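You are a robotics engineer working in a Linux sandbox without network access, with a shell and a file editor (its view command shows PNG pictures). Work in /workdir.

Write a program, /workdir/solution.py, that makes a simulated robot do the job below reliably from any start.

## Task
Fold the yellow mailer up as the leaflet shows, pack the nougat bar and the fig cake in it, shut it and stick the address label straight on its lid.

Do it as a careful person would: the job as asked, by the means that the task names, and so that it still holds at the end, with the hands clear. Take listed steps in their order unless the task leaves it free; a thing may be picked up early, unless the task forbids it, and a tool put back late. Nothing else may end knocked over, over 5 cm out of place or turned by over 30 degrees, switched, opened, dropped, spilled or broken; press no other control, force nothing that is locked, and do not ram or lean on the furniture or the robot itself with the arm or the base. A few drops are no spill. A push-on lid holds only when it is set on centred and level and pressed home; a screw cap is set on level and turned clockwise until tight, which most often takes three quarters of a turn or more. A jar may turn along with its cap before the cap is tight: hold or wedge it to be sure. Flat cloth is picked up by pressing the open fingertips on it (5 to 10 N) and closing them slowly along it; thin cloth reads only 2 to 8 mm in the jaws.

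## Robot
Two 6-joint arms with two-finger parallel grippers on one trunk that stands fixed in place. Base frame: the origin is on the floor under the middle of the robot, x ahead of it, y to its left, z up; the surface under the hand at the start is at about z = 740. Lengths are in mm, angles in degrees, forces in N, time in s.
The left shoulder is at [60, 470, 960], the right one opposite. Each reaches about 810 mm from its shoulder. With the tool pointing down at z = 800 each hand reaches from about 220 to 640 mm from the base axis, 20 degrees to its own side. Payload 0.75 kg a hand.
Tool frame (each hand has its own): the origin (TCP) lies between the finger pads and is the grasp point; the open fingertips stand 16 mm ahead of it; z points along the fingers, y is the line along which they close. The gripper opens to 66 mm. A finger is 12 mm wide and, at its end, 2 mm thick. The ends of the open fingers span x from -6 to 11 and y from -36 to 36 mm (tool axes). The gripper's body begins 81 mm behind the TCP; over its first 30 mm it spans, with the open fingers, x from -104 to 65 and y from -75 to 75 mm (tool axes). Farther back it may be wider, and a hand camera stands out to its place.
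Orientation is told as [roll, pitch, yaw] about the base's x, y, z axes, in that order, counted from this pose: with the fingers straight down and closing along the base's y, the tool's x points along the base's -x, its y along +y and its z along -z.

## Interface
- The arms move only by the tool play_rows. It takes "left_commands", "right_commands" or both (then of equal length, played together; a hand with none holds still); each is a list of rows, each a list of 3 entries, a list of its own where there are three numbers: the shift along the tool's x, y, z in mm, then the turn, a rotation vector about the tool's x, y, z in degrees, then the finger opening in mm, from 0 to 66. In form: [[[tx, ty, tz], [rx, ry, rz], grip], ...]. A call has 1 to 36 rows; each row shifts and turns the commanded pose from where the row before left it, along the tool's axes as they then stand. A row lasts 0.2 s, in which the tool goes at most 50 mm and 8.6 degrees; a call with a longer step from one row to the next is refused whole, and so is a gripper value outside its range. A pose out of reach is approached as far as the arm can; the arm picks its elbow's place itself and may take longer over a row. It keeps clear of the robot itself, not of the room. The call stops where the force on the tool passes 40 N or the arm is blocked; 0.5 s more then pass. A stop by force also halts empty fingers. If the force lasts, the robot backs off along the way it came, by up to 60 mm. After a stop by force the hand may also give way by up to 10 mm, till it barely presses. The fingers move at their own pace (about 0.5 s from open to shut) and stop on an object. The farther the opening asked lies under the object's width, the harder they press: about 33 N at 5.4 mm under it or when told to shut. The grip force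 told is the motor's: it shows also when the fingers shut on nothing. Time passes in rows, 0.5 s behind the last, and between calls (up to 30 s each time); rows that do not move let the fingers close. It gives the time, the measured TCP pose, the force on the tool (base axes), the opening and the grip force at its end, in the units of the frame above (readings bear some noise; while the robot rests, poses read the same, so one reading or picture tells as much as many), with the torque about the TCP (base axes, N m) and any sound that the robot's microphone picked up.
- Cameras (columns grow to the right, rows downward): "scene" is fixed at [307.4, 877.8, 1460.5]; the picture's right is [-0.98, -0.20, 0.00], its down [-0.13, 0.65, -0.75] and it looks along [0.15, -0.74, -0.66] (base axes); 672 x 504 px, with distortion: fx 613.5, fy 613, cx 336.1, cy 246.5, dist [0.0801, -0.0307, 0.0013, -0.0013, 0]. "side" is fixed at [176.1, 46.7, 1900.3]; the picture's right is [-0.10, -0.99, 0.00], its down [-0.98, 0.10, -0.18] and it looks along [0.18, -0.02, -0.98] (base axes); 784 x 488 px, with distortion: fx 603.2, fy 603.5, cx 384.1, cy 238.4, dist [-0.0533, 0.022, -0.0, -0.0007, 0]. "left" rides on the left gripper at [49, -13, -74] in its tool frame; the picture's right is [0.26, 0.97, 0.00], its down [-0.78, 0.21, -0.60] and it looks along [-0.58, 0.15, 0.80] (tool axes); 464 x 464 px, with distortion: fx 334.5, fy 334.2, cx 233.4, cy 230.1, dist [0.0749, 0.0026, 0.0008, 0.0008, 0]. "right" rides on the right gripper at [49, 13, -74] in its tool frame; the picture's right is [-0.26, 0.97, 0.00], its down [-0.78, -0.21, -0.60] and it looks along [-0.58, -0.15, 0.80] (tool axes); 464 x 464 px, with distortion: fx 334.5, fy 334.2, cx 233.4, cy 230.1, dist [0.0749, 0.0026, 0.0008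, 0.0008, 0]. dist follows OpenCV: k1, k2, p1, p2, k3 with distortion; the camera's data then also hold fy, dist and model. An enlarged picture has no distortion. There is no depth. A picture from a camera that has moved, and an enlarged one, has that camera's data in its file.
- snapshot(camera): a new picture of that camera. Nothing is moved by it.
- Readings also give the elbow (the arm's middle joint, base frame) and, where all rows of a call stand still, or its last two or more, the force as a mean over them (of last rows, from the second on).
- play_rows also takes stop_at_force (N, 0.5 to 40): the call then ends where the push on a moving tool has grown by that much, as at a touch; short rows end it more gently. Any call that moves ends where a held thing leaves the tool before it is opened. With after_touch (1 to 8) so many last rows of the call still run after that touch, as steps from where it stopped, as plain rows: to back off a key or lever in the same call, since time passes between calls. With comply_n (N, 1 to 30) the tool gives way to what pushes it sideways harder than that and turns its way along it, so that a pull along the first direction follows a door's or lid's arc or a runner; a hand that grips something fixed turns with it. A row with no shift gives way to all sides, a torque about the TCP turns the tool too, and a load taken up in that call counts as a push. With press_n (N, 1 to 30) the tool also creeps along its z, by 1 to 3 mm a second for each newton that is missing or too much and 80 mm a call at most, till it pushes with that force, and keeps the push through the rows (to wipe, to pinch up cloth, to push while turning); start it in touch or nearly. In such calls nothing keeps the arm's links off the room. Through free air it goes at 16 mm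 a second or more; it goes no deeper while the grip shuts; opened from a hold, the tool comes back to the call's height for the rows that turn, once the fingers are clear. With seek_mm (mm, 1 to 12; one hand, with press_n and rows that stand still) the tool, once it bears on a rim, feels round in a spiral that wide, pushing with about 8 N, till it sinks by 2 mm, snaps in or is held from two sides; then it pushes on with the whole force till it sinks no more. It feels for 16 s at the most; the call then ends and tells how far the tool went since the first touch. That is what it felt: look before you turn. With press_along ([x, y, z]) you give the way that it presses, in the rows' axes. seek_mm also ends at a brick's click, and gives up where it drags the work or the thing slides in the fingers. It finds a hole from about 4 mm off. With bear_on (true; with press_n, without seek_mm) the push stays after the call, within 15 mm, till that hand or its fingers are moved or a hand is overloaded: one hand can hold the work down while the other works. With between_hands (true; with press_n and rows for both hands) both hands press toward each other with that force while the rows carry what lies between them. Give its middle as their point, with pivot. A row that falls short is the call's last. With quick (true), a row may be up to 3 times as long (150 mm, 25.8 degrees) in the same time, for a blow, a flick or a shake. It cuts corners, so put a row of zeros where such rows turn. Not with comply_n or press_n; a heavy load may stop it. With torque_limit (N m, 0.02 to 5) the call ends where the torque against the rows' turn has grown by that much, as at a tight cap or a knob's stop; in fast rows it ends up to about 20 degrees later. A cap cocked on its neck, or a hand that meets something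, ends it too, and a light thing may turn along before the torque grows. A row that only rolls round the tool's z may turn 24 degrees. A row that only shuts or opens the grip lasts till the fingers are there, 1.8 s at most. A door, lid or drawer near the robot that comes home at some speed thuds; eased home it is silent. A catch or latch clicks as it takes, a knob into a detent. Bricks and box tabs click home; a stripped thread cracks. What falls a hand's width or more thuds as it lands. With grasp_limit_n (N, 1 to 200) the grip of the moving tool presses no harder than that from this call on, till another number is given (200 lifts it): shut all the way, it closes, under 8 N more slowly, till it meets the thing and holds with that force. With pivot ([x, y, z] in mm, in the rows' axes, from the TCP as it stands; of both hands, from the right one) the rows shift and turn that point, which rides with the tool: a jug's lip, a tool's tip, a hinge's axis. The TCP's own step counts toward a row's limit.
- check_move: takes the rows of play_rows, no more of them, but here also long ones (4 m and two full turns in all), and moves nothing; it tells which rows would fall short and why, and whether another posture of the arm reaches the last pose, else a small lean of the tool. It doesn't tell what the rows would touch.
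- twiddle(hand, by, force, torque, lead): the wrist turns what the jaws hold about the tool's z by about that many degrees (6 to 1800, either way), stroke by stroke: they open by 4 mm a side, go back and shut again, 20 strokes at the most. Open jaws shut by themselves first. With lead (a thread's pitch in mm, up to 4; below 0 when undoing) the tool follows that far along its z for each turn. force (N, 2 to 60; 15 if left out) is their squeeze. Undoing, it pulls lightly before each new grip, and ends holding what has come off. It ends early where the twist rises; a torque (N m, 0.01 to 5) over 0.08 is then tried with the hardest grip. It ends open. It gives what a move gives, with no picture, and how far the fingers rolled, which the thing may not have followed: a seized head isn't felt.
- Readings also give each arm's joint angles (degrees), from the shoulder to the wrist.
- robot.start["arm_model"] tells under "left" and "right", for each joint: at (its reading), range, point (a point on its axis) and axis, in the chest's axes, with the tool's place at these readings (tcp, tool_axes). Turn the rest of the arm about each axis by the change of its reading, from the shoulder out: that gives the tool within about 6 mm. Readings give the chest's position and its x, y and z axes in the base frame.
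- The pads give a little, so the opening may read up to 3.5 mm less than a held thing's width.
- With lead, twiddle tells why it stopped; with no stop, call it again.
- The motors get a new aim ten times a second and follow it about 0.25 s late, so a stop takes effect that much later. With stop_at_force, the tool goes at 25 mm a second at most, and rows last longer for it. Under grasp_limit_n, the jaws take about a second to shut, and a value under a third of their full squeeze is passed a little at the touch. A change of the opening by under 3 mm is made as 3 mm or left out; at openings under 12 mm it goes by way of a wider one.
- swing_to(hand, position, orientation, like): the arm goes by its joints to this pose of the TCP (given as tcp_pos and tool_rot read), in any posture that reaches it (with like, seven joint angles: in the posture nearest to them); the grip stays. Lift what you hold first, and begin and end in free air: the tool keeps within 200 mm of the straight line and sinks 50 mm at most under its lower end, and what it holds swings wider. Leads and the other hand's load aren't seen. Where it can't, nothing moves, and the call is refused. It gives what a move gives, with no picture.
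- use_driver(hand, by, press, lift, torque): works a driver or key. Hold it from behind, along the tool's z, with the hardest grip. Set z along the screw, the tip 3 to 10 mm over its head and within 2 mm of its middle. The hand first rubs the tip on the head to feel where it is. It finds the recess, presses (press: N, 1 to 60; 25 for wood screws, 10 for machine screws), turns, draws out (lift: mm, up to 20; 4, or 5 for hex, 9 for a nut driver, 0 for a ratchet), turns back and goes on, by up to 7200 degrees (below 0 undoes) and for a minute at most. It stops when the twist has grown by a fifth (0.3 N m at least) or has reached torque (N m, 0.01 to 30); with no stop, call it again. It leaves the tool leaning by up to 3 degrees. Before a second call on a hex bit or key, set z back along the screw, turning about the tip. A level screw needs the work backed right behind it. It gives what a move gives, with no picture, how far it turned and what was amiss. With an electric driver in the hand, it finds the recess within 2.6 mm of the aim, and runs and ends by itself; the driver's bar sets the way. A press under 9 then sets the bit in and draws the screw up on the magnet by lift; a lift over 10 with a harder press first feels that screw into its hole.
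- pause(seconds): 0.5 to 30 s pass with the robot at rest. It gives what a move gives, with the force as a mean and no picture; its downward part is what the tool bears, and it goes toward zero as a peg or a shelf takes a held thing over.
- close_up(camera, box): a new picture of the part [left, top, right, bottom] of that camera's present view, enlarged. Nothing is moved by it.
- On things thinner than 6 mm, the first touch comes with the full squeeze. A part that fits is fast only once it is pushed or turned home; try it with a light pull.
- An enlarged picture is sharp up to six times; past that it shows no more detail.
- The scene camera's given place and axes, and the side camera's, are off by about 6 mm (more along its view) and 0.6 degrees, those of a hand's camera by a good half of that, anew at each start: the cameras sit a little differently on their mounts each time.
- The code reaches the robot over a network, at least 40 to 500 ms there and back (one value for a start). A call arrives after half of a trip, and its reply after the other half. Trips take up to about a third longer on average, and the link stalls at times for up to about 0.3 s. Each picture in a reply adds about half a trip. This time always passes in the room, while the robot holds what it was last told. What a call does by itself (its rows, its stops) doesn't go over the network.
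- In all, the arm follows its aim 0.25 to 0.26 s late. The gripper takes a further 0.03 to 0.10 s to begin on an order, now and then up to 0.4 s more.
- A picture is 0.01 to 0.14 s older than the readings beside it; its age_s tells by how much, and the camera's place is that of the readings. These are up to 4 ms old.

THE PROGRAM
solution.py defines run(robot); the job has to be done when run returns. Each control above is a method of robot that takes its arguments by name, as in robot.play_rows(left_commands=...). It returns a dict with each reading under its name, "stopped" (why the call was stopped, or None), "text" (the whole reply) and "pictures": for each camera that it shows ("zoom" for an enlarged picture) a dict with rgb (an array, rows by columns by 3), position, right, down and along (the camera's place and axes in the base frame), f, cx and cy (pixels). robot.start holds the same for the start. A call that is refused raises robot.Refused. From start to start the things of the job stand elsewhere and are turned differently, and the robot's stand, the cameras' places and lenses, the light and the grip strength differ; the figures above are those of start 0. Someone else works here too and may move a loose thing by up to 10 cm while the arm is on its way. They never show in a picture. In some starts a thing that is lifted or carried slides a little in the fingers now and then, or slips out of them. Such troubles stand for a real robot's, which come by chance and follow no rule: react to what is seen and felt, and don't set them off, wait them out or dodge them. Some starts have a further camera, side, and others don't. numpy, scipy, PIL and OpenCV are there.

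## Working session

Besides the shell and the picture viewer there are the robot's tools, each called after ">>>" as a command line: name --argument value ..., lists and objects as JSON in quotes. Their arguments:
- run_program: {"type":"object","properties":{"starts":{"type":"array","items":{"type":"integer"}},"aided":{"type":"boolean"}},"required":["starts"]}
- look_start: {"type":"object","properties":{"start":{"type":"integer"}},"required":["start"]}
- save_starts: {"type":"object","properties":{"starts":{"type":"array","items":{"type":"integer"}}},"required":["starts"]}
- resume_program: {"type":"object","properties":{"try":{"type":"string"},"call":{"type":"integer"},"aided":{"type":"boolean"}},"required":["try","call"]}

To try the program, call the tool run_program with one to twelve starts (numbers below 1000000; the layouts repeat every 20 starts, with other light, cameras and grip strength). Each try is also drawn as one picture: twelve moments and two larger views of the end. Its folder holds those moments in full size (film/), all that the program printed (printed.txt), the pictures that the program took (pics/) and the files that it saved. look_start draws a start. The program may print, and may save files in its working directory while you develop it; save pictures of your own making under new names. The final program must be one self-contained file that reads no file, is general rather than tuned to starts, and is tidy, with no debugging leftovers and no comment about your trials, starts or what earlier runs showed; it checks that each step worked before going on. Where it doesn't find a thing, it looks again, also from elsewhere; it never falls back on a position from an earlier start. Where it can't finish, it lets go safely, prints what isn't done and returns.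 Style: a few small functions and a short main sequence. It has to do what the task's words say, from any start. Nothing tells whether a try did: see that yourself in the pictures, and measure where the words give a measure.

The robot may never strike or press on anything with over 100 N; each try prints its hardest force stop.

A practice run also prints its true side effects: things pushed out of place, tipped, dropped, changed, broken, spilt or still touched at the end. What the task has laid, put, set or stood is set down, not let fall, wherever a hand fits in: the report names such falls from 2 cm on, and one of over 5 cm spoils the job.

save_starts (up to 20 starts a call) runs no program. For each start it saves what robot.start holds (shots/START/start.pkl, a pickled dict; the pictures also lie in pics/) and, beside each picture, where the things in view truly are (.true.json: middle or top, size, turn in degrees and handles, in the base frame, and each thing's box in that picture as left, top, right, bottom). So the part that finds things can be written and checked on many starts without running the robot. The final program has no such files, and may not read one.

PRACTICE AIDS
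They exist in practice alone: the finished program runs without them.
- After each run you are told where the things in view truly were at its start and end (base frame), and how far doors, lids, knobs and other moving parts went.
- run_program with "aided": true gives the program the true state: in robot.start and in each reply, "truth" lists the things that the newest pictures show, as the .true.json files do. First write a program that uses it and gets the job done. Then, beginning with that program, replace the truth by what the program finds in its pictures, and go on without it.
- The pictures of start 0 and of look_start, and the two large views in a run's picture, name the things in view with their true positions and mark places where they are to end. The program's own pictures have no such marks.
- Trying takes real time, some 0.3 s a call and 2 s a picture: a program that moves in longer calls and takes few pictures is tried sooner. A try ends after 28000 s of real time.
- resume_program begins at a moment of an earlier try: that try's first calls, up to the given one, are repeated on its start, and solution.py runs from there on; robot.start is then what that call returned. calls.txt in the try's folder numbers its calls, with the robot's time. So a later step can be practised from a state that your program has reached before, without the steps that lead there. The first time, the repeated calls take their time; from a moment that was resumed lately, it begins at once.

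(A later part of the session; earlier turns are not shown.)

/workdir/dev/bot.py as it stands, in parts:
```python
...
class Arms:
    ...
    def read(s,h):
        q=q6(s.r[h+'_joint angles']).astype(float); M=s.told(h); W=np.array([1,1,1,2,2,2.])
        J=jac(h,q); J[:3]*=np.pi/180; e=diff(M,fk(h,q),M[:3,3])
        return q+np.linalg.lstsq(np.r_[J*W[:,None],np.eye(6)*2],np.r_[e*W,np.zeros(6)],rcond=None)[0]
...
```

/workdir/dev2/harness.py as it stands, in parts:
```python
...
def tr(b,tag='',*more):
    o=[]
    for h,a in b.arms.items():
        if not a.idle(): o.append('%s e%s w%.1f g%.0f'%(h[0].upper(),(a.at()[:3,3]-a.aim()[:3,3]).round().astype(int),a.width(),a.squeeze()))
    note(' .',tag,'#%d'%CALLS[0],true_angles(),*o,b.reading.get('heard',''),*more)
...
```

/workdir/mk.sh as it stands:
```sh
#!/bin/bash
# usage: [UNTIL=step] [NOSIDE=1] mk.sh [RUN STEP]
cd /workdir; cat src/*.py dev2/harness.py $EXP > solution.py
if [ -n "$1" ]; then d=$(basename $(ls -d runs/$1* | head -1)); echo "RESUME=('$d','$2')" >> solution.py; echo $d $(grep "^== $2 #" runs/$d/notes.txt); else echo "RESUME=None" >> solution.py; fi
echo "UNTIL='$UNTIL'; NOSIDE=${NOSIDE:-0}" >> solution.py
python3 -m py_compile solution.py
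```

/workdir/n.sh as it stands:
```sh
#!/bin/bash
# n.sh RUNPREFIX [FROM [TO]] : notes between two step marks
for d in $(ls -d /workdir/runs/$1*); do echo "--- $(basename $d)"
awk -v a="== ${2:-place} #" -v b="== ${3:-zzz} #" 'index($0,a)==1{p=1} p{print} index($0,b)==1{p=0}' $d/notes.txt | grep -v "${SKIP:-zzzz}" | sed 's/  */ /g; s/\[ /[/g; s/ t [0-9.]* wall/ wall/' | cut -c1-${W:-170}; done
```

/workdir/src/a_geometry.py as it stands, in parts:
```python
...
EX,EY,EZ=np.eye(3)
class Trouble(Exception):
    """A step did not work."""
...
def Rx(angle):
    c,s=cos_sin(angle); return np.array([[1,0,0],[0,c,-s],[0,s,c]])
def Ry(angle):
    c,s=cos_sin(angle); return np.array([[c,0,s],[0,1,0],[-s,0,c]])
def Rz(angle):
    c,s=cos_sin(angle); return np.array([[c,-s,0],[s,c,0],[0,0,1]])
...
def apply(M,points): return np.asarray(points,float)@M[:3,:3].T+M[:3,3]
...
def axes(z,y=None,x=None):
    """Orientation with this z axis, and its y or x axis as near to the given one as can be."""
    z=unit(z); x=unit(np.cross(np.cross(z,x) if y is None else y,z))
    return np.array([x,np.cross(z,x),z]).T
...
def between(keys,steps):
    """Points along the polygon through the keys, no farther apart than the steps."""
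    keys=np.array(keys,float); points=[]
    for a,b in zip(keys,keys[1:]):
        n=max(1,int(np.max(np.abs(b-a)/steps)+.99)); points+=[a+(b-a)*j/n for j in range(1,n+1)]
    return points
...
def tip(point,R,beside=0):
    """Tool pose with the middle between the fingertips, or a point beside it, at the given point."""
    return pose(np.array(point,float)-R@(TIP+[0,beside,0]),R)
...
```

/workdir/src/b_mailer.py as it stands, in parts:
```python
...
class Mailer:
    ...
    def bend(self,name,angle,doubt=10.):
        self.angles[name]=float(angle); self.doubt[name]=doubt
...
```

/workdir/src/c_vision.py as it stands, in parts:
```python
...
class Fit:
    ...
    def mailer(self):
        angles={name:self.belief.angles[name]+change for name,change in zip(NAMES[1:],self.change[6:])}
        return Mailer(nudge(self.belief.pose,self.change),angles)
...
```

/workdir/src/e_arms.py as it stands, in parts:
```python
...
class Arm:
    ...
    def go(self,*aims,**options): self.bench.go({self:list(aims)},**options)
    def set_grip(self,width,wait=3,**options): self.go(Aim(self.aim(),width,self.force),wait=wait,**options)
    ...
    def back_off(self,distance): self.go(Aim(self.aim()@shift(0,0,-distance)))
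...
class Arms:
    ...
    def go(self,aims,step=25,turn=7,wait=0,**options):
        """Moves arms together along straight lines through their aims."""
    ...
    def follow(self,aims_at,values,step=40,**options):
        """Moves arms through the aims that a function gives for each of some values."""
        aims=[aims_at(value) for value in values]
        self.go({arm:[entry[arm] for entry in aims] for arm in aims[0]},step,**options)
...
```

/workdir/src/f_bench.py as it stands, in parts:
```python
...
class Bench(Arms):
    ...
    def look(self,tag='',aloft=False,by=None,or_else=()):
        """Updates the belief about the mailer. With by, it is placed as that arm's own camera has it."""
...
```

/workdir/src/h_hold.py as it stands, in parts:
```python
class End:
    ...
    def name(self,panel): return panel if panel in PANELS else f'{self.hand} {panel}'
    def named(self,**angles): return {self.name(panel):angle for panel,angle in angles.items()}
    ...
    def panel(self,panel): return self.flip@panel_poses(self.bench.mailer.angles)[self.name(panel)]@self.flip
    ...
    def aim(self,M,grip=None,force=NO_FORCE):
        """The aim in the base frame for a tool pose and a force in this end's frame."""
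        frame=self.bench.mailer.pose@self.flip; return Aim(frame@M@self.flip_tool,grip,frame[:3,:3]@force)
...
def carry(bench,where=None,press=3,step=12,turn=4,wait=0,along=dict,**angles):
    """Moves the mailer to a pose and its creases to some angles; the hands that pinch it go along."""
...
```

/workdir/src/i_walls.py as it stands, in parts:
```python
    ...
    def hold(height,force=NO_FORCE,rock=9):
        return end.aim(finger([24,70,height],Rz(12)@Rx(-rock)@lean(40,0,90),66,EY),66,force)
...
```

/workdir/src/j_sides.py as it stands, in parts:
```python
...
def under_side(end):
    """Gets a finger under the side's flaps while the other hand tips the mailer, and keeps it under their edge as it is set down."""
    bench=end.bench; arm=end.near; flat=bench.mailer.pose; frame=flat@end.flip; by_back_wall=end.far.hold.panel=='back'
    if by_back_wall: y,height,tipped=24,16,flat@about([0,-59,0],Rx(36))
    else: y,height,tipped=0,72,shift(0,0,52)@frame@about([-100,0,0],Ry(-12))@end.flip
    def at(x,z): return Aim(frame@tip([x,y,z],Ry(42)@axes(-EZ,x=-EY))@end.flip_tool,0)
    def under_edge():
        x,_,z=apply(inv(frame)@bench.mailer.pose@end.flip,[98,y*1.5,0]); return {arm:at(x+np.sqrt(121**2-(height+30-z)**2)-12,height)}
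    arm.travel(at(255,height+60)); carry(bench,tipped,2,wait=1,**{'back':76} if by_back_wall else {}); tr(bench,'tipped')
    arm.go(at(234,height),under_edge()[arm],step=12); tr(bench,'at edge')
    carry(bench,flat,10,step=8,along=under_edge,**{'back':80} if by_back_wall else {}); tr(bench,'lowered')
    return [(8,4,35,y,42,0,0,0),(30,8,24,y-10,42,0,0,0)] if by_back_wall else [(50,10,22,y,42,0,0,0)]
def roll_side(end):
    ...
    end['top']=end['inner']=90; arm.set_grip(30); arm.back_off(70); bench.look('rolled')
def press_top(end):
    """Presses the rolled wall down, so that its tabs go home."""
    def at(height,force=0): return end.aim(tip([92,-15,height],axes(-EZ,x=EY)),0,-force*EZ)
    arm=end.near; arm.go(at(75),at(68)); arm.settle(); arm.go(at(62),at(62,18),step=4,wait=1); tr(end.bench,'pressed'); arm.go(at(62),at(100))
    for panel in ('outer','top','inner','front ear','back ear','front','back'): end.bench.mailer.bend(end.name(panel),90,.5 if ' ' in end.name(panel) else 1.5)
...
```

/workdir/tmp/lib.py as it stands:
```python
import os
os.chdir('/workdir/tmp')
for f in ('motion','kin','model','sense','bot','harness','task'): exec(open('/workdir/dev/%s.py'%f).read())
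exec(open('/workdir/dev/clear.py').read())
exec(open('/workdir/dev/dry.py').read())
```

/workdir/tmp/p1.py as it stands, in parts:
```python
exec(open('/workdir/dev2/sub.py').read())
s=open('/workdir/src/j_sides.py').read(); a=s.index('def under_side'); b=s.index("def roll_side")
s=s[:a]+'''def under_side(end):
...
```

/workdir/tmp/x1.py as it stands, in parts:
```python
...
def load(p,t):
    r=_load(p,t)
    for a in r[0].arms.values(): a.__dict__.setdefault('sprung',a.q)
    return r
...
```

```bash
cd /workdir && ./n.sh 069 "left side"; ls runs | tail -50 | tr '\n' ' '; cat dev2/lib.py dev2/lk.py dev2/sub.py
```

```text
--- 069_start14
== left side #162 wall 504
 . tipped #164 back=81 L e[-2 -1 1] w0.0 g26 R e[-2 0 -4] w2.0 g33 
 . at edge #165 back=81 beL=73 L e[1 1 -1] w0.0 g25 R e[-2 0 -3] w2.0 g33 
 . lowered #166 back=77 ouL=4 toL=9 inL=8 beL=73 L e[4 8 -2] w0.0 g25 R e[1 -2 5] w2.3 g33 
 . half #167 back=77 ouL=43 toL=30 inL=8 beL=73 feL=71 L e[1 1 0] w0.0 g25 R e[1 -1 5] w2.7 g34 
look half #171 scsileri 0.87 [445 22 0 -87] e[-3 6 0] front=69 back=77 ouL=45 toL=17(29)? inL=20(8)? beL=74 feL=76(71)
look wall #176 scsileri 0.84 [446 23 0 -86] e[-3 6 1] front=69 back=90 ouL=46 toL=16(27)? inL=20(7)? beL=74(86)? feL=75(71)
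 . up #177 back=91 ouL=90 toL=31 inL=8 beL=90 feL=94 L e[4 4 -2] w0.0 g25 R e[0 0 4] w2.3 g33 
look up #181 scsileri 0.82 [447 23 0 -86] e[-2 6 0] front=69 back=91 ouL=90 toL=28(31)? inL=14(8)? beL=74(90) feL=77(94)
 . over #182 front=68 back=91 ouL=90 toL=36 inL=10 beL=90 feL=95 L e[5 5 -1] w65.9 g0 R e[0 1 4] w2.3 g33 
 . upright #183 front=92 back=91 ouL=90 toL=53 inL=12 beL=90 feL=90 L e[2 2 -1] w33.1 g2 R e[0 0 4] w2.3 g33 
 . flat #184 front=92 back=91 ouL=90 toL=66 inL=37 beL=90 feL=90 L e[2 -2 5] w28.1 g5 R e[0 0 4] w2.3 g33 
 . locked #185 front=90 back=92 ouL=85 toL=71 inL=61 beL=89 feL=89 L e[2 -5 5] w27.3 g2 R e[0 0 4] w2.3 g33 
 . swung #186 front=84 back=92 ouL=84 toL=67 inL=62 beL=89 feL=89 L e[2 -3 3] w44.5 g1 R e[0 1 4] w2.0 g33 
look swung #190 scsileri 0.81 [451 26 0 -89] e[-2 5 0] front=84 back=92 ouL=85 toL=89(67)? inL=68(62)? beL=75(89) feL=75(89)
 . deep #191 front=84 back=92 ouL=86 toL=61 inL=80 beL=89 feL=89 L e[1 0 -1] w53.0 g0 R e[0 1 4] w2.0 g33 
 . rolled #192 front=84 back=92 ouL=88 toL=63 inL=98 beL=90 feL=89 L e[0 1 -1] w25.0 g1 R e[0 1 4] w2.0 g33 
 . home #193 front=83 back=91 ouL=90 toL=66 inL=104 beL=90 feL=90 L e[0 1 -1] w17.2 g0 R e[0 1 4] w2.0 g33 
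 . rock 3 #194 front=83 back=91 ouL=90 toL=65 inL=115 beL=90 feL=90 L e[1 1 -3] w8.2 g33 R e[1 0 4] w2.0 g33 
 . rock 6 #195 front=83 back=91 ouL=90 toL=64 inL=116 beL=90 feL=90 L e[1 1 -2] w8.6 g33 R e[1 0 4] w2.0 g33 
 . rock 9 #196 front=83 back=91 ouL=90 toL=61 inL=118 beL=90 feL=90 L e[0 1 -3] w10.1 g33 R e[0 2 4] w2.0 g33 
 . rock 12 #197 front=83 back=91 ouL=90 toL=58 inL=118 beL=90 feL=90 L e[0 0 -2] w12.5 g33 R e[-1 3 4] w2.0 g33 
 . rock 0 #198 front=83 back=91 ouL=90 toL=61 inL=118 beL=90 feL=90 L e[0 3 -3] w8.2 g33 R e[-2 4 4] w2.0 g33 
look rolled #204 scsileri 0.61 [450 30 0 -90] e[-3 5 1] front=75 back=92 ouL=89(51)? toL=92(37)? inL=91(70)? beL=75(88) feL=75?
== left top #204 wall 756
 . pressed #209 back=92 ouL=53 toL=36 inL=77 beL=88 feL=81 L e[2 -1 4] w0.0 g24 R e[-3 4 4] w2.0 g33 
== left hold #210 wall 794
TEXT []
TROUBLE stopped in row 6 (left hand): the force on the tool passed its limit at 46 N (the readings are from after the stop); the commanded pose is now the measured one #2
029_start11 030_start11 031_start11 032_start11 033_start11 034_start11 035_start11 036_start11 037_start11 038_start11 039_start11 040_start11 041_start11 042_start11 043_start11 044_start11 045_start11 046_start11 047_start11 048_start11 049_start11 050_start11 051_start11 052_start11 053_start11 054_start11 055_start11 056_start11 057_start1 057_start14 057_start3 057_start9 058_start1 058_start14 058_start3 058_start9 059_start14 060_start3 061_start3 062_start3 063_start1 063_start14 063_start3 063_start9 064_start14 065_start14 066_start14 067_start14 068_start14 069_start14 import sys,glob,pickle,os,json
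os.makedirs('/workdir/tmp/fake',exist_ok=True); os.chdir('/workdir/tmp/fake')
for f in sorted(glob.glob('/workdir/src/*.py')): exec(open(f).read())
exec(open('/workdir/dev2/harness.py').read().replace("open('notes.txt','w')","sys.stdout"))
def rundir(p): return sorted(glob.glob('/workdir/runs/%s*'%('' if p=='-' else p)))[-1]
def cam_of(d):
    c=Camera.__new__(Camera); c.__dict__.update(d); c.rgb=cv2.imdecode(d['rgb'],1).astype(np.float32); c.hidden=cv2.imdecode(d['hidden'],0); return c
def looks(p): return pickle.load(open(rundir(p)+'/looks.pkl','rb'))
def bench_at(p,step):
    b,n,st=load(rundir(p)+'/at_%s.pkl'%step.replace(' ','_'),None); return b
def overlay(c,m,size=400,pad=25,dots=True):
    im=(255*(c.rgb[...,::-1]/255)**.75).astype(np.uint8).copy()
    if dots: im[c.hidden>0]=(im[c.hidden>0]*.8).astype(np.uint8)+np.uint8([25,0,0])
    panel,place,along,across,kind=visible_edges(m.frames(),c.pose[:3,3]); uv=c.project(place)
    lo=np.clip(uv.min(0)-pad,0,c.size-20).astype(int); hi=np.clip(uv.max(0)+pad,20,c.size).astype(int); k=size/(hi-lo).max()
    im=cv2.resize(im[lo[1]:hi[1],lo[0]:hi[0]],None,fx=k,fy=k,interpolation=cv2.INTER_AREA if k<1 else cv2.INTER_CUBIC)
    if dots:
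        for p,kd in zip((uv-lo+.5)*k-.5,kind): cv2.circle(im,tuple(np.round(p).astype(int).tolist()),1,[(255,0,255),(0,0,255),(255,80,0)][kd],-1)
    o=np.zeros((size,size,3),np.uint8); o[:im.shape[0],:im.shape[1]]=im[:size,:size]; return o
def sheet(ims,cols):
    H=max(i.shape[0] for i in ims); W=max(i.shape[1] for i in ims); ims=[np.pad(i,((0,H-i.shape[0]),(0,W-i.shape[1]),(0,0))) for i in ims]
    ims=ims+[ims[0]*0]*(-len(ims)%cols); cv2.imwrite('/workdir/tmp/a.png',np.vstack([np.hstack(ims[i:i+cols]) for i in range(0,len(ims),cols)]))
def map_image(b,places=(),k=3):
    H=b.heights(); im=cv2.applyColorMap((H*18).astype(np.uint8),cv2.COLORMAP_JET); im[H==0]=255; im=cv2.resize(im,None,fx=k,fy=k,interpolation=0)
    im=np.pad(im,((10*k,0),(0,0),(0,0)),constant_values=200)
    for i,p in enumerate(places):
        for q in apply(blank_pose(p),MARK_PLACE[MARK_BEYOND<0]): cv2.circle(im,(int((q[1]-MAP_Y[0]+5)/CELL*k),int((q[0]-MAP_X[0]+105)/CELL*k)),0,[(0,150,0),(255,0,255),(0,0,0)][min(i,1)+(i==len(places)-1)],-1)
    return im[::-1,::-1].copy()
"""lk.py RUN calls(comma) [size cols cams nodots]"""
exec(open('/workdir/dev2/lib.py').read())
A=sys.argv+['']*5; L={l['call']:l for l in looks(A[1])}; ims=[]
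for n in A[2].split(','):
    l=L[int(n)]
    for d in l['cams']:
        if A[5] and d['name'][:2] not in A[5]: continue
        im=overlay(cam_of(d),Mailer(*l['seen']),int(A[3] or 330),dots=not A[6]); cv2.putText(im,n+' '+l['tag']+' '+d['name'],(3,12),0,.4,(255,255,255),1); ims.append(im)
sheet(ims,int(A[4] or 4))
def sub(f,*pairs):
    p='/workdir/src/%s'%[x for x in sorted(__import__('os').listdir('/workdir/src')) if x.startswith(f)][0]; s=open(p).read()
    for a,b in zip(pairs[::2],pairs[1::2]):
        if s.count(a)!=1: print('!! %d matches in %s: %s'%(s.count(a),f,a[:70]))
        else: s=s.replace(a,b)
    open(p,'w').write(s)
```

```bash
cd /workdir && grep -n "def fold_side" -A48 dev/*.py | cut -d- -f3- | cut -c1-260; sed 's/  */ /g' runs/047_start11/notes.txt | tail -42 | cut -c1-220
```

```text
dev/task.py:135:def fold_side(a,v,g):
    """g is the other hand's hold on the mailer"""
    box=v.box; look(a,box); g.renew(a); h=v.near; B=box.B; loose=['back'] if g.n=='back' else []
    tool=lambda ts,tf:Ry(ts)@Rx(tf)@frame(-EZ,x=-EY)
    W=lambda M:B@v.S@M@np.diag([1,v.sign,1,1.])
    R=tool(42,0); Y=36
    if loose:
        carry(a,box,[g],tipped(B,20),press=2,wait=1,**{n:76 for n in loose}); tr(a,'tipped')
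        a.go(joint=True,step=40,**{h:(W(tip([260,Y,80],R)),0)})
        a.go(step=12,**{h:[W(tip([238,Y,4],R)),W(tip([212,Y,4],R))]}); tr(a,'at edge')
        a.go(step=8,**{h:W(tip([210,Y,32],R))})
        carry(a,box,[g],B,press=12,**{n:80 for n in loose}); tr(a,'lowered'); look(a,box); g.renew(a)
        k=(14,7,48,Y,42,0,0,0)
    else:
        carry(a,box,[g],shift(0,0,42)@B@about([-v.sign*100,0,0],Ry(-v.sign*12)),press=2,wait=1); tr(a,'tipped'); Y=0
        a.go(joint=True,step=40,**{h:(W(tip([245,Y,140],R)),0)})
        a.go(step=12,**{h:[W(tip([228,Y,72],R)),W(tip([182,Y,72],R))]}); tr(a,'at edge')
        carry(a,box,[g],B,press=12); tr(a,'lowered'); look(a,box); g.renew(a)
        k=(38,12,28,Y,42,0,0,0)
    def at(k):
        th,phi,r,Y,ts,tf,yaw,w=k; v['outer']=th; v['top']=np.interp(phi,[0,28,95,180],[0,14,78,90]); v['inner']=phi-v['top']
        return {h:v.put(tip(xf(v.panel('inner'),[164+r,Y,-1.5]),Ry(ts)@Rx(tf)@Rz(-yaw)@tool(0,0),-w/2),w)}
    def move(tag,*keys):
        a.follow(box,at,between(keys,[5,6,4,6,6,6,7,6]),wait=1); tr(a,tag); a.snap(v.far); return keys[-1]
    k=move('half',k,*[(25,12,40,Y-8,42,0,0,0)]*len(loose),(60,14,17,-6,48,0,0,0)); look(a,box); g.renew(a)
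    carry(a,box,[g],press=12,**{n:89 for n in loose}); tr(a,'wall'); look(a,box)
    k=move('up',k,(78,24,19,-34,30,8,-30,0),(90,44,20,-34,6,12,-92,0)); look(a,box)
    k=move('over',k,(90,48,20,-34,4,12,-92,66),(90,52,20,-34,4,36,-92,66)); v['front']=90
    k=move('upright',k,(90,66,20,-34,4,42,-92,33))
    k=move('flat',k,(90,118,20,-34,4,32,-92,28))
    k=move('locked',k,(90,150,20,-34,0,22,-92,26))
    k=move('swung',k,(90,150,20,-34,0,15,-92,56),(90,150,20,-32,4,12,-140,56),(90,150,20,-30,10,10,-180,45))
    look(a,box,'topL'); g.renew(a)
    k=move('deep',k,(90,138,32,-30,8,8,-180,52),(90,140,45,-30,6,6,-180,52)); look(a,box,'topL')
    k=move('rolled',k,(90,160,46,-28,3,4,-180,27)); look(a,box,'topL')
    k=move('home',k,(90,170,46,-26,0,2,-180,17)); look(a,box,'topL')
    if loose:
        k=move('home',k,(90,180,46,-25,0,2,-180,9)); look(a,box,'topL')
        clamp(a,h); tr(a,'squeezed'); a.snap(v.far)
    else:
        rock=lambda ts,X:v.put(tip([X,-26,17],Ry(ts)@Rx(2)@Rz(180)@tool(0,0)),0)
        for ts,X in ((3,91),(6,92),(9,93),(12,94),(0,95)):
            a.go(turn=2,wait=1,**{h:rock(ts,X)}); look(a,box,'topR'); tr(a,'rock %d'%ts)
    clamp(a,h,30); tr(a,'open'); back_off(a,h,70)
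def between(keys,steps):
    keys=np.array(keys,float); out=[]
    for A,B in zip(keys,keys[1:]):
        n=max(1,int(np.max(np.abs(B-A)/steps)+.99)); out+=[A+(B-A)*j/n for j in range(1,n+1)]
    return out
 r # 192 aim [381.7 -88. 822.8] err [ 11.3 -14.2 -2. ] rot [-0.6 -1. -1.4] F [ -6.5 -19.6 4.8] w 0.0 25.0
lowered # 193 t 387.7 ([378.0, 105.0, 743.0], -90.0, 1) front=88 outerR=34 topR=9 innerR=8 bearR=85 wingR=1 outerL=90 topL=93 innerL=87 bearL=90 fearL=90 
 l # 193 aim [364.7 195.2 772.2] err [-3.1 2.9 -0.8] rot [0.6 0.4 0.7] F [-10. 12.3 20.4] w 8.2 32.3
half # 195 t 389.8 ([378.0, 105.0, 742.0], -90.0, 0) outerR=60 topR=6 innerR=5 bearR=87 fearR=86 wingR=1 outerL=90 topL=93 innerL=87 bearL=90 fearL=90 
 r # 195 aim [378. -45.9 824. ] err [ 2.3 -1.4 1.8] rot [ 0.2 -0.4 -0.2] F [-5.6 -7.2 3.4] w 0.0 25.0
wall # 198 t 391.0 ([378.0, 105.0, 742.0], -90.0, 0) outerR=60 topR=6 innerR=5 bearR=87 fearR=86 wingR=1 outerL=90 topL=93 innerL=87 bearL=90 fearL=90 
 l # 198 aim [364.7 195.2 772.2] err [-2.4 2.3 -0.9] rot [0.7 0.3 0.6] F [-9.3 10.7 20.1] w 8.2 32.3
up # 200 t 397.7 ([378.0, 105.0, 741.0], -90.0, 0) outerR=90 topR=27 innerR=11 bearR=90 fearR=90 wingR=1 outerL=90 topL=93 innerL=87 bearL=90 fearL=90 
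 r # 200 aim [344.4 20.6 837.1] err [ 5.9 -4.2 0.6] rot [-0.7 -0.7 -0.1] F [ -6. -17.3 2.8] w 0.0 25.4
over # 203 t 402.0 ([375.0, 103.0, 741.0], -93.0, 0) front=88 outerR=90 topR=39 innerR=11 bearR=90 fearR=90 outerL=90 topL=93 innerL=87 bearL=90 fearL=90 
 r # 203 aim [312.2 24.4 812.8] err [ 5.2 -0.8 0.5] rot [ 0. -1. -0.3] F [1. 0.4 5.2] w 66.0 0.5
upright # 205 t 404.2 ([380.0, 104.0, 741.0], -90.0, 0) front=91 outerR=90 topR=54 innerR=10 bearR=90 fearR=90 outerL=90 topL=93 innerL=87 bearL=90 fearL=90 
 r # 205 aim [325.5 28.8 815.3] err [-0.9 -0.7 -0.3] rot [-0.2 -0.7 -0.6] F [-5.1 -9.6 6.1] w 31.6 1.6
flat # 207 t 407.1 ([380.0, 104.0, 741.0], -90.0, 0) front=91 outerR=90 topR=97 innerR=9 bearR=90 fearR=90 outerL=90 topL=93 innerL=87 bearL=90 fearL=90 
 r # 207 aim [327.9 31.9 799.6] err [-0.3 3.2 2.1] rot [ 0.1 -0.7 0.6] F [ -7.1 -10.7 6.6] w 27.5 0.4
locked # 209 t 409.3 ([380.0, 104.0, 741.0], -90.0, 0) front=91 outerR=90 topR=99 innerR=15 bearR=90 fearR=90 outerL=90 topL=93 innerL=87 bearL=90 fearL=90 
 r # 209 aim [329.9 25.8 793.6] err [-1.1 8.2 8.3] rot [ 0.8 -1.2 1.1] F [-4.8 -3.5 6.8] w 27.5 1.4
swung # 211 t 414.6 ([381.0, 103.0, 741.0], -89.0, 0) front=91 outerR=88 topR=98 innerR=22 bearR=89 fearR=90 outerL=90 topL=93 innerL=87 bearL=90 fearL=90 
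 r # 211 aim [346.5 -0.8 794.8] err [-0.8 3.4 6.1] rot [ 0.6 -0.8 0. ] F [ 0.5 6. -0.5] w 44.5 0.5
deep # 214 t 417.2 ([381.0, 103.0, 741.0], -89.0, 0) front=91 outerR=88 topR=98 innerR=38 bearR=89 fearR=90 outerL=90 topL=93 innerL=87 bearL=90 fearL=90 
 r # 214 aim [352. 12.5 779.8] err [1.4 0.5 2.7] rot [ 0.1 -0.7 0.1] F [ -7. -10.6 4.3] w 52.0 0.6
rolled # 217 t 419.5 ([381.0, 103.0, 741.0], -89.0, 0) front=91 outerR=89 topR=98 innerR=60 bearR=90 fearR=90 outerL=90 topL=93 innerL=87 bearL=90 fearL=90 
 r # 217 aim [354.5 13. 772.1] err [0.2 0.1 2.7] rot [-0. -0.4 0. ] F [ -9.5 -13.3 4.5] w 25.2 1.9
home # 220 t 421.1 ([382.0, 103.0, 742.0], -89.0, 0) front=91 outerR=89 topR=97 innerR=64 bearR=90 fearR=90 outerL=90 topL=93 innerL=87 bearL=90 fearL=90 
 r # 220 aim [357.1 11.1 770.2] err [-1.1 2.2 3.6] rot [ 0.4 -0.1 -0.3] F [-11.6 -14.2 4.8] w 22.8 31.1
rock 3 # 224 t 429.0 ([383.0, 103.0, 741.0], -89.0, 0) front=91 outerR=89 topR=81 innerR=86 bearR=90 fearR=90 outerL=90 topL=93 innerL=87 bearL=90 fearL=90 
 r # 224 aim [358.1 8.5 771.4] err [-0.8 1.4 2.6] rot [ 0.1 -0.4 0.1] F [ 4.9 12.5 0.4] w 17.7 22.2
rock 6 # 226 t 430.5 ([383.0, 103.0, 741.0], -89.0, 0) front=91 outerR=90 topR=71 innerR=104 bearR=90 fearR=90 outerL=90 topL=93 innerL=87 bearL=90 fearL=90 
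 r # 226 aim [359.1 6.7 771.3] err [-1.7 0.2 2.8] rot [-0.3 -0.4 0.1] F [3.9 9.6 1.9] w 12.2 22.3
rock 9 # 228 t 432.5 ([383.0, 103.0, 741.0], -89.0, 0) front=91 outerR=90 topR=69 innerR=110 bearR=90 fearR=90 outerL=90 topL=93 innerL=87 bearL=90 fearL=90 
 r # 228 aim [359.2 5. 771.2] err [-1.6 0.3 3. ] rot [-0.1 -0.6 -0.2] F [ 7. 14.7 0.8] w 10.5 31.6
rock 12 # 230 t 433.9 ([383.0, 103.0, 741.0], -89.0, 0) front=91 outerR=90 topR=64 innerR=112 bearR=90 fearR=90 outerL=90 topL=93 innerL=87 bearL=90 fearL=90 
 r # 230 aim [359.2 3.2 771.1] err [-1.7 2. 3.2] rot [ 0.3 -0.7 -0.1] F [ 8.2 16.8 0.2] w 12.9 31.9
rock 0 # 232 t 436.2 ([383.0, 102.0, 741.0], -89.0, 0) front=91 outerR=90 topR=80 innerR=100 bearR=90 fearR=90 outerL=90 topL=94 innerL=87 bearL=90 fearL=90 ['heard: click, click']
 r # 232 aim [359.2 5.2 771.4] err [-1.2 0.1 1.8] rot [-0.1 -0.5 0.1] F [-10.4 -14.4 5.2] w 8.2 32.0
open # 233 t 438.9 ([383.0, 102.0, 741.0], -89.0, 0) front=91 outerR=90 topR=80 innerR=99 bearR=90 fearR=90 outerL=90 topL=94 innerL=87 bearL=90 fearL=90 
 r # 233 aim [359.2 5.2 771.4] err [-1.4 0.4 1.9] rot [-0.1 -0.4 0.2] F [-3.9 -5.5 0. ] w 30.3 0.1
pressed # 242 t 447.9 ([383.0, 102.0, 741.0], -89.0, 0) outerR=90 topR=94 innerR=87 bearR=90 fearR=90 wingR=1 outerL=90 topL=94 innerL=87 bearL=90 fearL=90 
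 r # 242 aim [370.6 7.4 816.5] err [2.9 0.1 0.1] rot [ 0.4 -0.7 -0.4] F [-0.5 -0.3 21.2] w 0.0 22.8
None
right side # 244 t 449.6 ([382.0, 101.0, 741.0], -89.0, 0) front=91 outerR=90 topR=94 innerR=85 fearR=90 wingR=1 outerL=90 topL=94 innerL=87 bearL=90 fearL=90 
 r # 244 aim [370.6 7.4 854.5] err [ 1.1 -3.7 -1.2] rot [-0.5 -0.2 -0.5] F [ 8.9 13.3 -2.8] w 0.0 23.5
```

```bash
cd /workdir && python3 dev2/lk.py 069 181,190 380 4 "" 1
```

```text
(no output)
```

View /workdir/tmp/a.png

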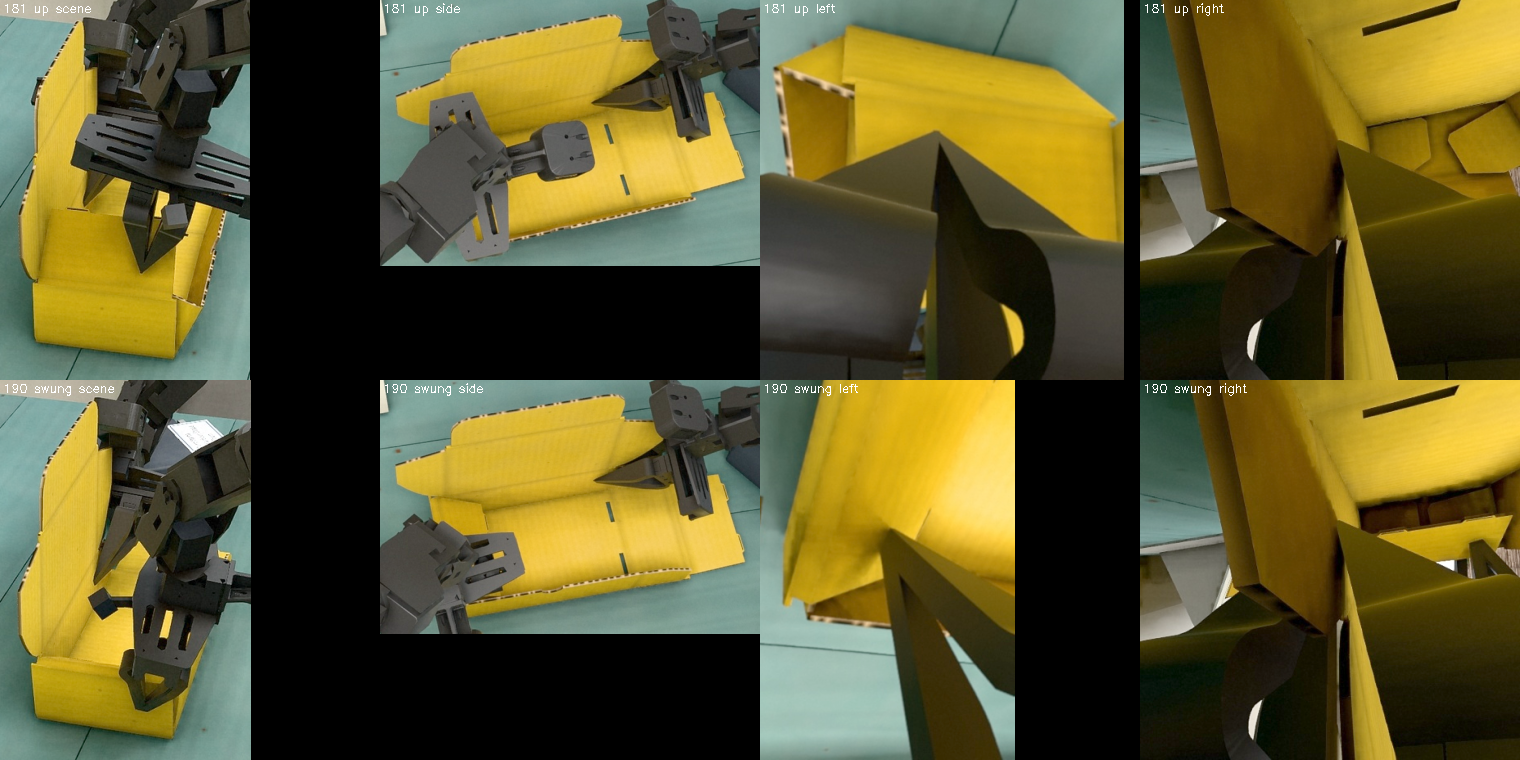

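```bash
cd /workdir
ls shots/3 shots/3/pics; python3 - <<'E'
import json,glob,cv2,numpy as np
for f in glob.glob('/workdir/shots/3/pics/*scene.true.json'):
    d=json.load(open(f)); d=d if isinstance(d,list) else d.get('things',d)
    for x in d:
        if 'now' not in x: print(str(x)[:330])
ims=[cv2.imread(glob.glob('/workdir/shots/%d/pics/*scene.png'%s)[0]) for s in (0,3,5,8,12,16)]
ims=[cv2.resize(i,None,fx=.75,fy=.75,interpolation=cv2.INTER_AREA) for i in ims]
cv2.imwrite('/workdir/tmp/a.png',np.vstack([np.hstack(ims[:3]),np.hstack(ims[3:])]))
E
cat exp/e22.py | tail -40 | cut -c1-250
```

```text
shots/3:
pics
start.pkl

shots/3/pics:
000_left.json
000_left.png
000_left.true.json
000_right.json
000_right.png
000_right.true.json
000_scene.json
000_scene.png
000_scene.true.json
000_side.json
000_side.png
000_side.true.json
{'name': 'yellow mailer', 'centre': [233.0, 138.0, 741.0], 'size': [196.0, 118.0, 3.0], 'yaw': -81.0, 'tilt': 0, 'foot_top_z': [740.0, 743.0], 'box': [386, 280, 448, 347]}
{'name': 'nougat bar', 'centre': [449.0, 485.0, 748.0], 'size': [135.0, 45.0, 17.0], 'yaw': -53.0, 'tilt': 0, 'foot_top_z': [740.0, 757.0], 'box': [237, 380, 282, 449]}
{'name': 'yellow mailer inside', 'top': [237.0, 138.0, 743.0], 'size': [152.0, 91.0], 'yaw': -81.0}
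{'name': 'fig cake', 'centre': [238.0, 419.0, 749.0], 'size': [100.0, 50.0, 18.0], 'yaw': -154.0, 'tilt': 0, 'foot_top_z': [740.0, 758.0], 'box': [353, 395, 413, 430]}
{'name': 'address label', 'centre': [465.0, -336.0, 816.0], 'size': [76.0, 50.0, 0.0], 'yaw': -73.0, 'tilt': 0, 'foot_top_z': [815.0, 816.0], 'box': [361, 150, 381, 165]}
def label_frame(a):
    t=[x for x in a.robot.start['truth'] if x['name']=='address label'][0]; return T(np.array(t['centre'])+[3.5,-2.3,-.5],Rz(t['yaw']))
def lab(a,tag):
    a.snap('side'); note(tag,[(x['centre'],x['yaw'],x['tilt'],x['size'],x['foot_top_z']) for x in a.r['truth'] if x['name']=='address label'],a.r.get('heard')); a.show('right')
def label_part(a,box):
    h='right'; N=label_frame(a); note('label',N[:3,3])
    G=lambda tilt:tip([28,-17,0],Rz(80)@Rx(-tilt)@frame(EY,y=EZ)); M=N@G(20)
    a.go(joint=True,step=30,**{h:(shift(0,0,30)@M@shift(0,0,-50),24)}); a.go(step=10,**{h:N@shift(30,-5,0)@G(20)}); a.settle(h); a.snap(h); note(a.q[h])
    a.go(step=8,**{h:M}); a.settle(h); a.snap(h); clamp(a,h); a.snap(h); lab(a,'pinched')
    a.go(step=4,**{h:N@shift(0,-30,6)@G(20)}); lab(a,'pulled'); a.snap(h)
    a.go(**{h:N@shift(0,-45,60)@G(20)}); lab(a,'up'); a.snap(h); look(a,box)
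    P=box.B@shift(0,.5,62.5)
    a.go(**{h:P@shift(0,0,70)@G(20)}); a.settle(h); lab(a,'over'); a.snap(h); note(a.q[h]); pts=xf(P,[[-70,-40,0],[70,40,0],[70,-40,80],[-70,40,80]]); a.zoom('scene',pts)
    a.go(joint=True,step=40,left=(box.B@tip([-60,-90,110],lean(50,60,90)),66)); a.snap('left')
    def shot(tag): lab(a,tag); a.zoom('scene',xf(P,[[-55,-35,0],[55,35,0],[55,-35,30],[-55,35,30]]))
    dab=lambda X,z,f=0,Y=0:(P@tip([X,Y,z],lean(30,0,90)),30,-f*EZ)
    a.go(joint=True,step=40,left=dab(-70,50))
    a.go(**{h:P@shift(-7,0,38)@G(20)}); a.settle(h); shot('near')
    a.go(step=3,**{h:[P@shift(-7,0,29)@G(20),P@shift(-3,0,18)@G(20)]}); a.settle(h); shot('touch')
    a.go(step=3,**{h:P@shift(-.5,0,8)@G(24)}); a.settle(h); shot('low')
    a.go(left=dab(-28,12)); a.settle('left'); a.go(step=4,wait=1,left=[dab(-28,3),dab(-28,3,8)]); shot('held')
    a.go(wait=2,**{h:(P@shift(-.5,0,11)@G(24),8)}); shot('opened')
    a.go(step=4,**{h:P@shift(30,0,16)@G(24)}); shot('out'); a.go(**{h:P@shift(100,0,70)@G(24)})
    for X in (-14,0,14,30):
        a.go(left=a.aim('left')); a.go(left=dab(X-7,14)); a.go(step=4,wait=1,left=[dab(X,8),dab(X,3),dab(X,3,8)])
    a.go(left=a.aim('left')); a.go(left=dab(20,60)); a.go(joint=True,step=40,**PARK); shot('done')
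```

View /workdir/tmp/a.png

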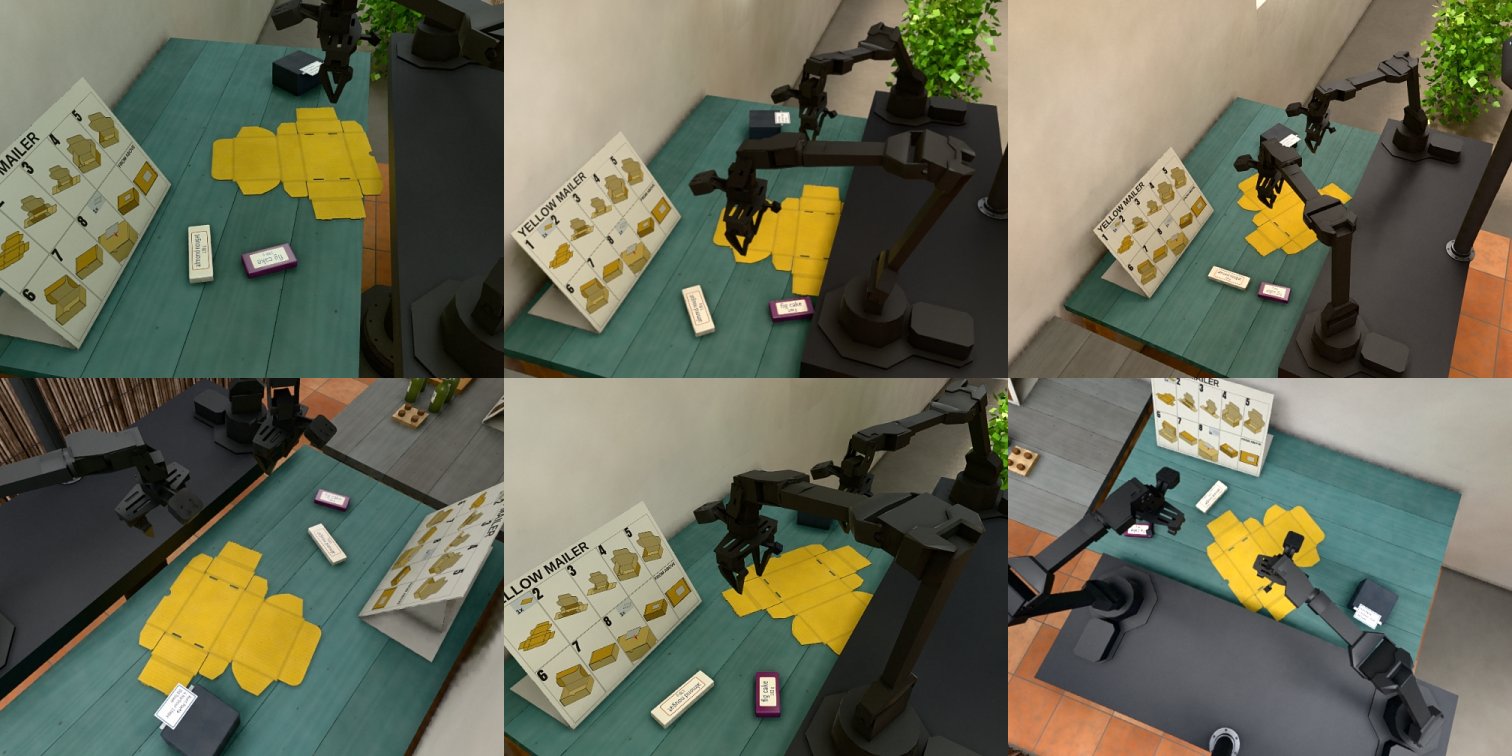

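```bash
cd /workdir && python3 - <<'E'
s=open('src/j_sides.py').read()
a=s.index('    return [(8,4,35'); b=s.index('def press_top')
s=s[:a]+'''    return [(8,2,2,35,y,42,0,0,0,0),(30,4,4,24,y-10,42,0,0,0,0)] if by_back_wall else [(50,5,5,22,y,42,0,0,0,0)]
def roll_side(end):
    """Raises the outer wall and rolls the inner one over the ears, with one finger holding the front wall upright."""
    bench=end.bench; arm=end.near; keys=under_side(end); slip=0; wall=88 if end.far.hold.panel=='back' else None
    def aims(key):
        end['outer'],end['top'],end['inner'],radius,y,outward,forward,yaw,width,force=key; inner=end.panel('inner')
        R=Ry(outward)@Rx(forward)@Rz(-yaw)@axes(-EZ,x=-EY)
        return {arm:end.aim(tip(apply(inner,[164+radius,y+slip,-1.5]),R,-width/2),width,force*inner[:3,2])}
    def move(tag,*more):
        keys.extend(more); bench.follow(aims,between(keys,[5,6,6,4,6,6,6,7,6,4]),wait=1); del keys[:-1]; tr(bench,tag)
    move('half',(60,8,6,17,-6,48,0,0,0,0)); bench.look('half',or_else=[end.named(outer=0,top=0,inner=0)])
    if end['outer']<40: raise Trouble('the side flaps slipped off the finger')
    if wall: carry(bench,press=12,back=88); bench.look('wall')
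    move('up',(78,16,8,19,-34,30,8,-30,0,0),(90,34,10,19,-34,6,12,-92,0,3))
    for ear in ('front ear','back ear'): bench.mailer.bend(end.name(ear),90,2)
    bench.look('up')
    move('over',(90,38,10,18,-34,4,12,-92,66,3),(90,42,10,18,-34,4,36,-92,66,3)); end['front']=88
    move('upright',(90,54,12,17,-34,4,42,-92,39,3))
    for _ in range(3*bool(wall)):
        bench.look('upright'); miss=wall-end['front']
        if abs(miss)<1.7: break
        slip+=miss; move('again',keys[0])
    move('flat',(90,88,12,16,-34,4,32,-92,34,7)); move('locked',(90,98,18,18,-34,0,24,-92,32,12)); slip=0
    move('swung',(90,98,20,20,-34,0,15,-92,56,8),(90,98,22,20,-32,4,12,-140,56,8),(90,98,24,20,-30,10,10,-180,45,7)); bench.look('swung')
    move('deep',(90,92,40,32,-30,8,8,-180,52,3),(90,90,50,45,-30,6,6,-180,52,2)); move('rolled',(90,88,72,46,-28,3,4,-180,27,1)); move('home',(90,88,82,46,-26,0,2,-180,17,0))
    bench.heard=''
    for tilt,x in ((3,91),(6,92),(9,93),(12,94),(0,95),(-6,95)):
        arm.go(end.aim(tip([x,-26,17],Ry(tilt)@Rx(2)@axes(-EZ,x=EY)),0),turn=2,wait=1); tr(bench,'rock %d'%tilt)
    end['top']=end['inner']=90; arm.set_grip(30); arm.back_off(70); bench.look('rolled')
'''+s[b:]
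open('src/j_sides.py','w').write(s)
E
./mk.sh 068_start14 "left side"
```

```text
068_start14 == left side #162 t 314.6 wall 574
```

>>> resume_program --try "068_start14" --call 162 --aided true

```text
start 14: the program ran to its end; ended at 743 s after 258 calls; force stops 0; side effects: sweets box right roll is still touched; sweets box right dust is still touched; picture: runs/070_start14/film.png
truly, at the start (base frame, mm): yellow mailer middle [311.0, 121.0, 741.0], turned -84.0 degrees; nougat bar middle [556.0, 412.0, 748.0], turned -69.0 degrees; yellow mailer inside top [315.0, 121.0, 743.0], turned -84.0 degrees; fig cake middle [407.0, 398.0, 749.0], turned 109.0 degrees; address label middle [466.0, -327.0, 816.0], turned -55.0 degrees; yellow mailer right outer wall middle [323.0, -6.0, 741.0], turned to -0.0 degrees (shut 90.0, open 0.0); yellow mailer right front ear middle [236.0, -8.0, 741.0], turned to -0.0 degrees (shut 90.0, open 0.0); yellow mailer right wall top middle [326.0, -39.0, 741.0], turned to 0.0 degrees (shut 90.0, open 0.0); yellow mailer right inner wall middle [329.0, -71.0, 741.0], turned to 0.0 degrees (shut 90.0, open 0.0); yellow mailer right back ear middle [409.0, 9.0, 741.0], turned to 0.0 degrees (shut 90.0, open 0.0); yellow mailer left back ear middle [386.0, 250.0, 741.0], turned to 0.0 degrees (shut 90.0, open 0.0); yellow mailer front wall middle [223.0, 112.0, 741.0], turned to 0.0 degrees (shut 90.0, open 0.0); yellow mailer left lid wing middle [476.0, 246.0, 741.0], turned to 0.0 degrees (shut 90.0, open 0.0); yellow mailer left inner wall middle [292.0, 313.0, 741.0], turned to 0.0 degrees (shut 90.0, open 0.0); yellow mailer left wall top middle [295.0, 281.0, 741.0], turned to 0.0 degrees (shut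 90.0, open 0.0); yellow mailer back wall middle [399.0, 130.0, 741.0], turned to -0.0 degrees (shut 90.0, open 0.0)
truly, at the end (base frame, mm): yellow mailer middle [288.0, -402.0, 884.0], turned -64.0 degrees; nougat bar middle [556.0, 412.0, 748.0], turned -69.0 degrees; yellow mailer inside top [288.0, -398.0, 886.0], turned -64.0 degrees; fig cake middle [407.0, 398.0, 749.0], turned 109.0 degrees; address label middle [466.0, -327.0, 816.0], turned -55.0 degrees; yellow mailer right lid wing middle [240.0, -422.0, 1001.0], turned to -42.1 degrees (shut 90.0, open 0.0); yellow mailer right wall top middle [253.0, -424.0, 988.0], turned to 87.9 degrees (shut 90.0, open 0.0); yellow mailer right outer wall middle [280.0, -433.0, 982.0], turned to 89.5 degrees (shut 90.0, open 0.0); yellow mailer right inner wall middle [278.0, -430.0, 975.0], turned to 91.4 degrees (shut 90.0, open 0.0); yellow mailer right back ear middle [293.0, -403.0, 988.0], turned to 89.5 degrees (shut 90.0, open 0.0); yellow mailer right front ear middle [268.0, -461.0, 968.0], turned to 89.5 degrees (shut 90.0, open 0.0); yellow mailer lid middle [233.0, -384.0, 904.0], turned to 87.5 degrees (shut 90.0, open 0.0); yellow mailer tuck flap middle [234.0, -441.0, 878.0], turned to 91.9 degrees (shut 90.0, open 0.0); yellow mailer back wall middle [283.0, -342.0, 911.0], turned to 90.4 degrees (shut 90.0, open 0.0); yellow mailer front wall middle [240.0, -446.0, 875.0], turned to 89.4 degrees (shut 90.0, open 0.0); yellow mailer left inner wall middle [244.0, -357.0, 811.0], turned to 84.5 degrees (shut 90.0, open 0.0)
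truly, parts that move: yellow mailer right outer wall turns from 90 (shut) to 0 (open) degrees: -0 at the start, -0 to 90.4 on the way, 89.5 at the end; yellow mailer right front ear turns from 90 (shut) to 0 (open) degrees: -0 at the start, -1.2 to 160.8 on the way, 89.5 at the end; yellow mailer right wall top turns from 90 (shut) to 0 (open) degrees: 0 at the start, 0 to 99.7 on the way, 87.9 at the end; yellow mailer right inner wall turns from 90 (shut) to 0 (open) degrees: 0 at the start, 0 to 109.2 on the way, 91.4 at the end; yellow mailer right back ear turns from 90 (shut) to 0 (open) degrees: 0 at the start, 0 to 162.1 on the way, 89.5 at the end; yellow mailer left back ear turns from 90 (shut) to 0 (open) degrees: 0 at the start, 0 to 90.1 on the way, 89.5 at the end; yellow mailer front wall turns from 90 (shut) to 0 (open) degrees: 0 at the start, 0 to 90.4 on the way, 89.4 at the end; yellow mailer left lid wing turns from 90 (shut) to 0 (open) degrees: 0 at the start, -28.4 to 21.2 on the way, -28.4 at the end
TROUBLE shut the mailer is not where it should be
```

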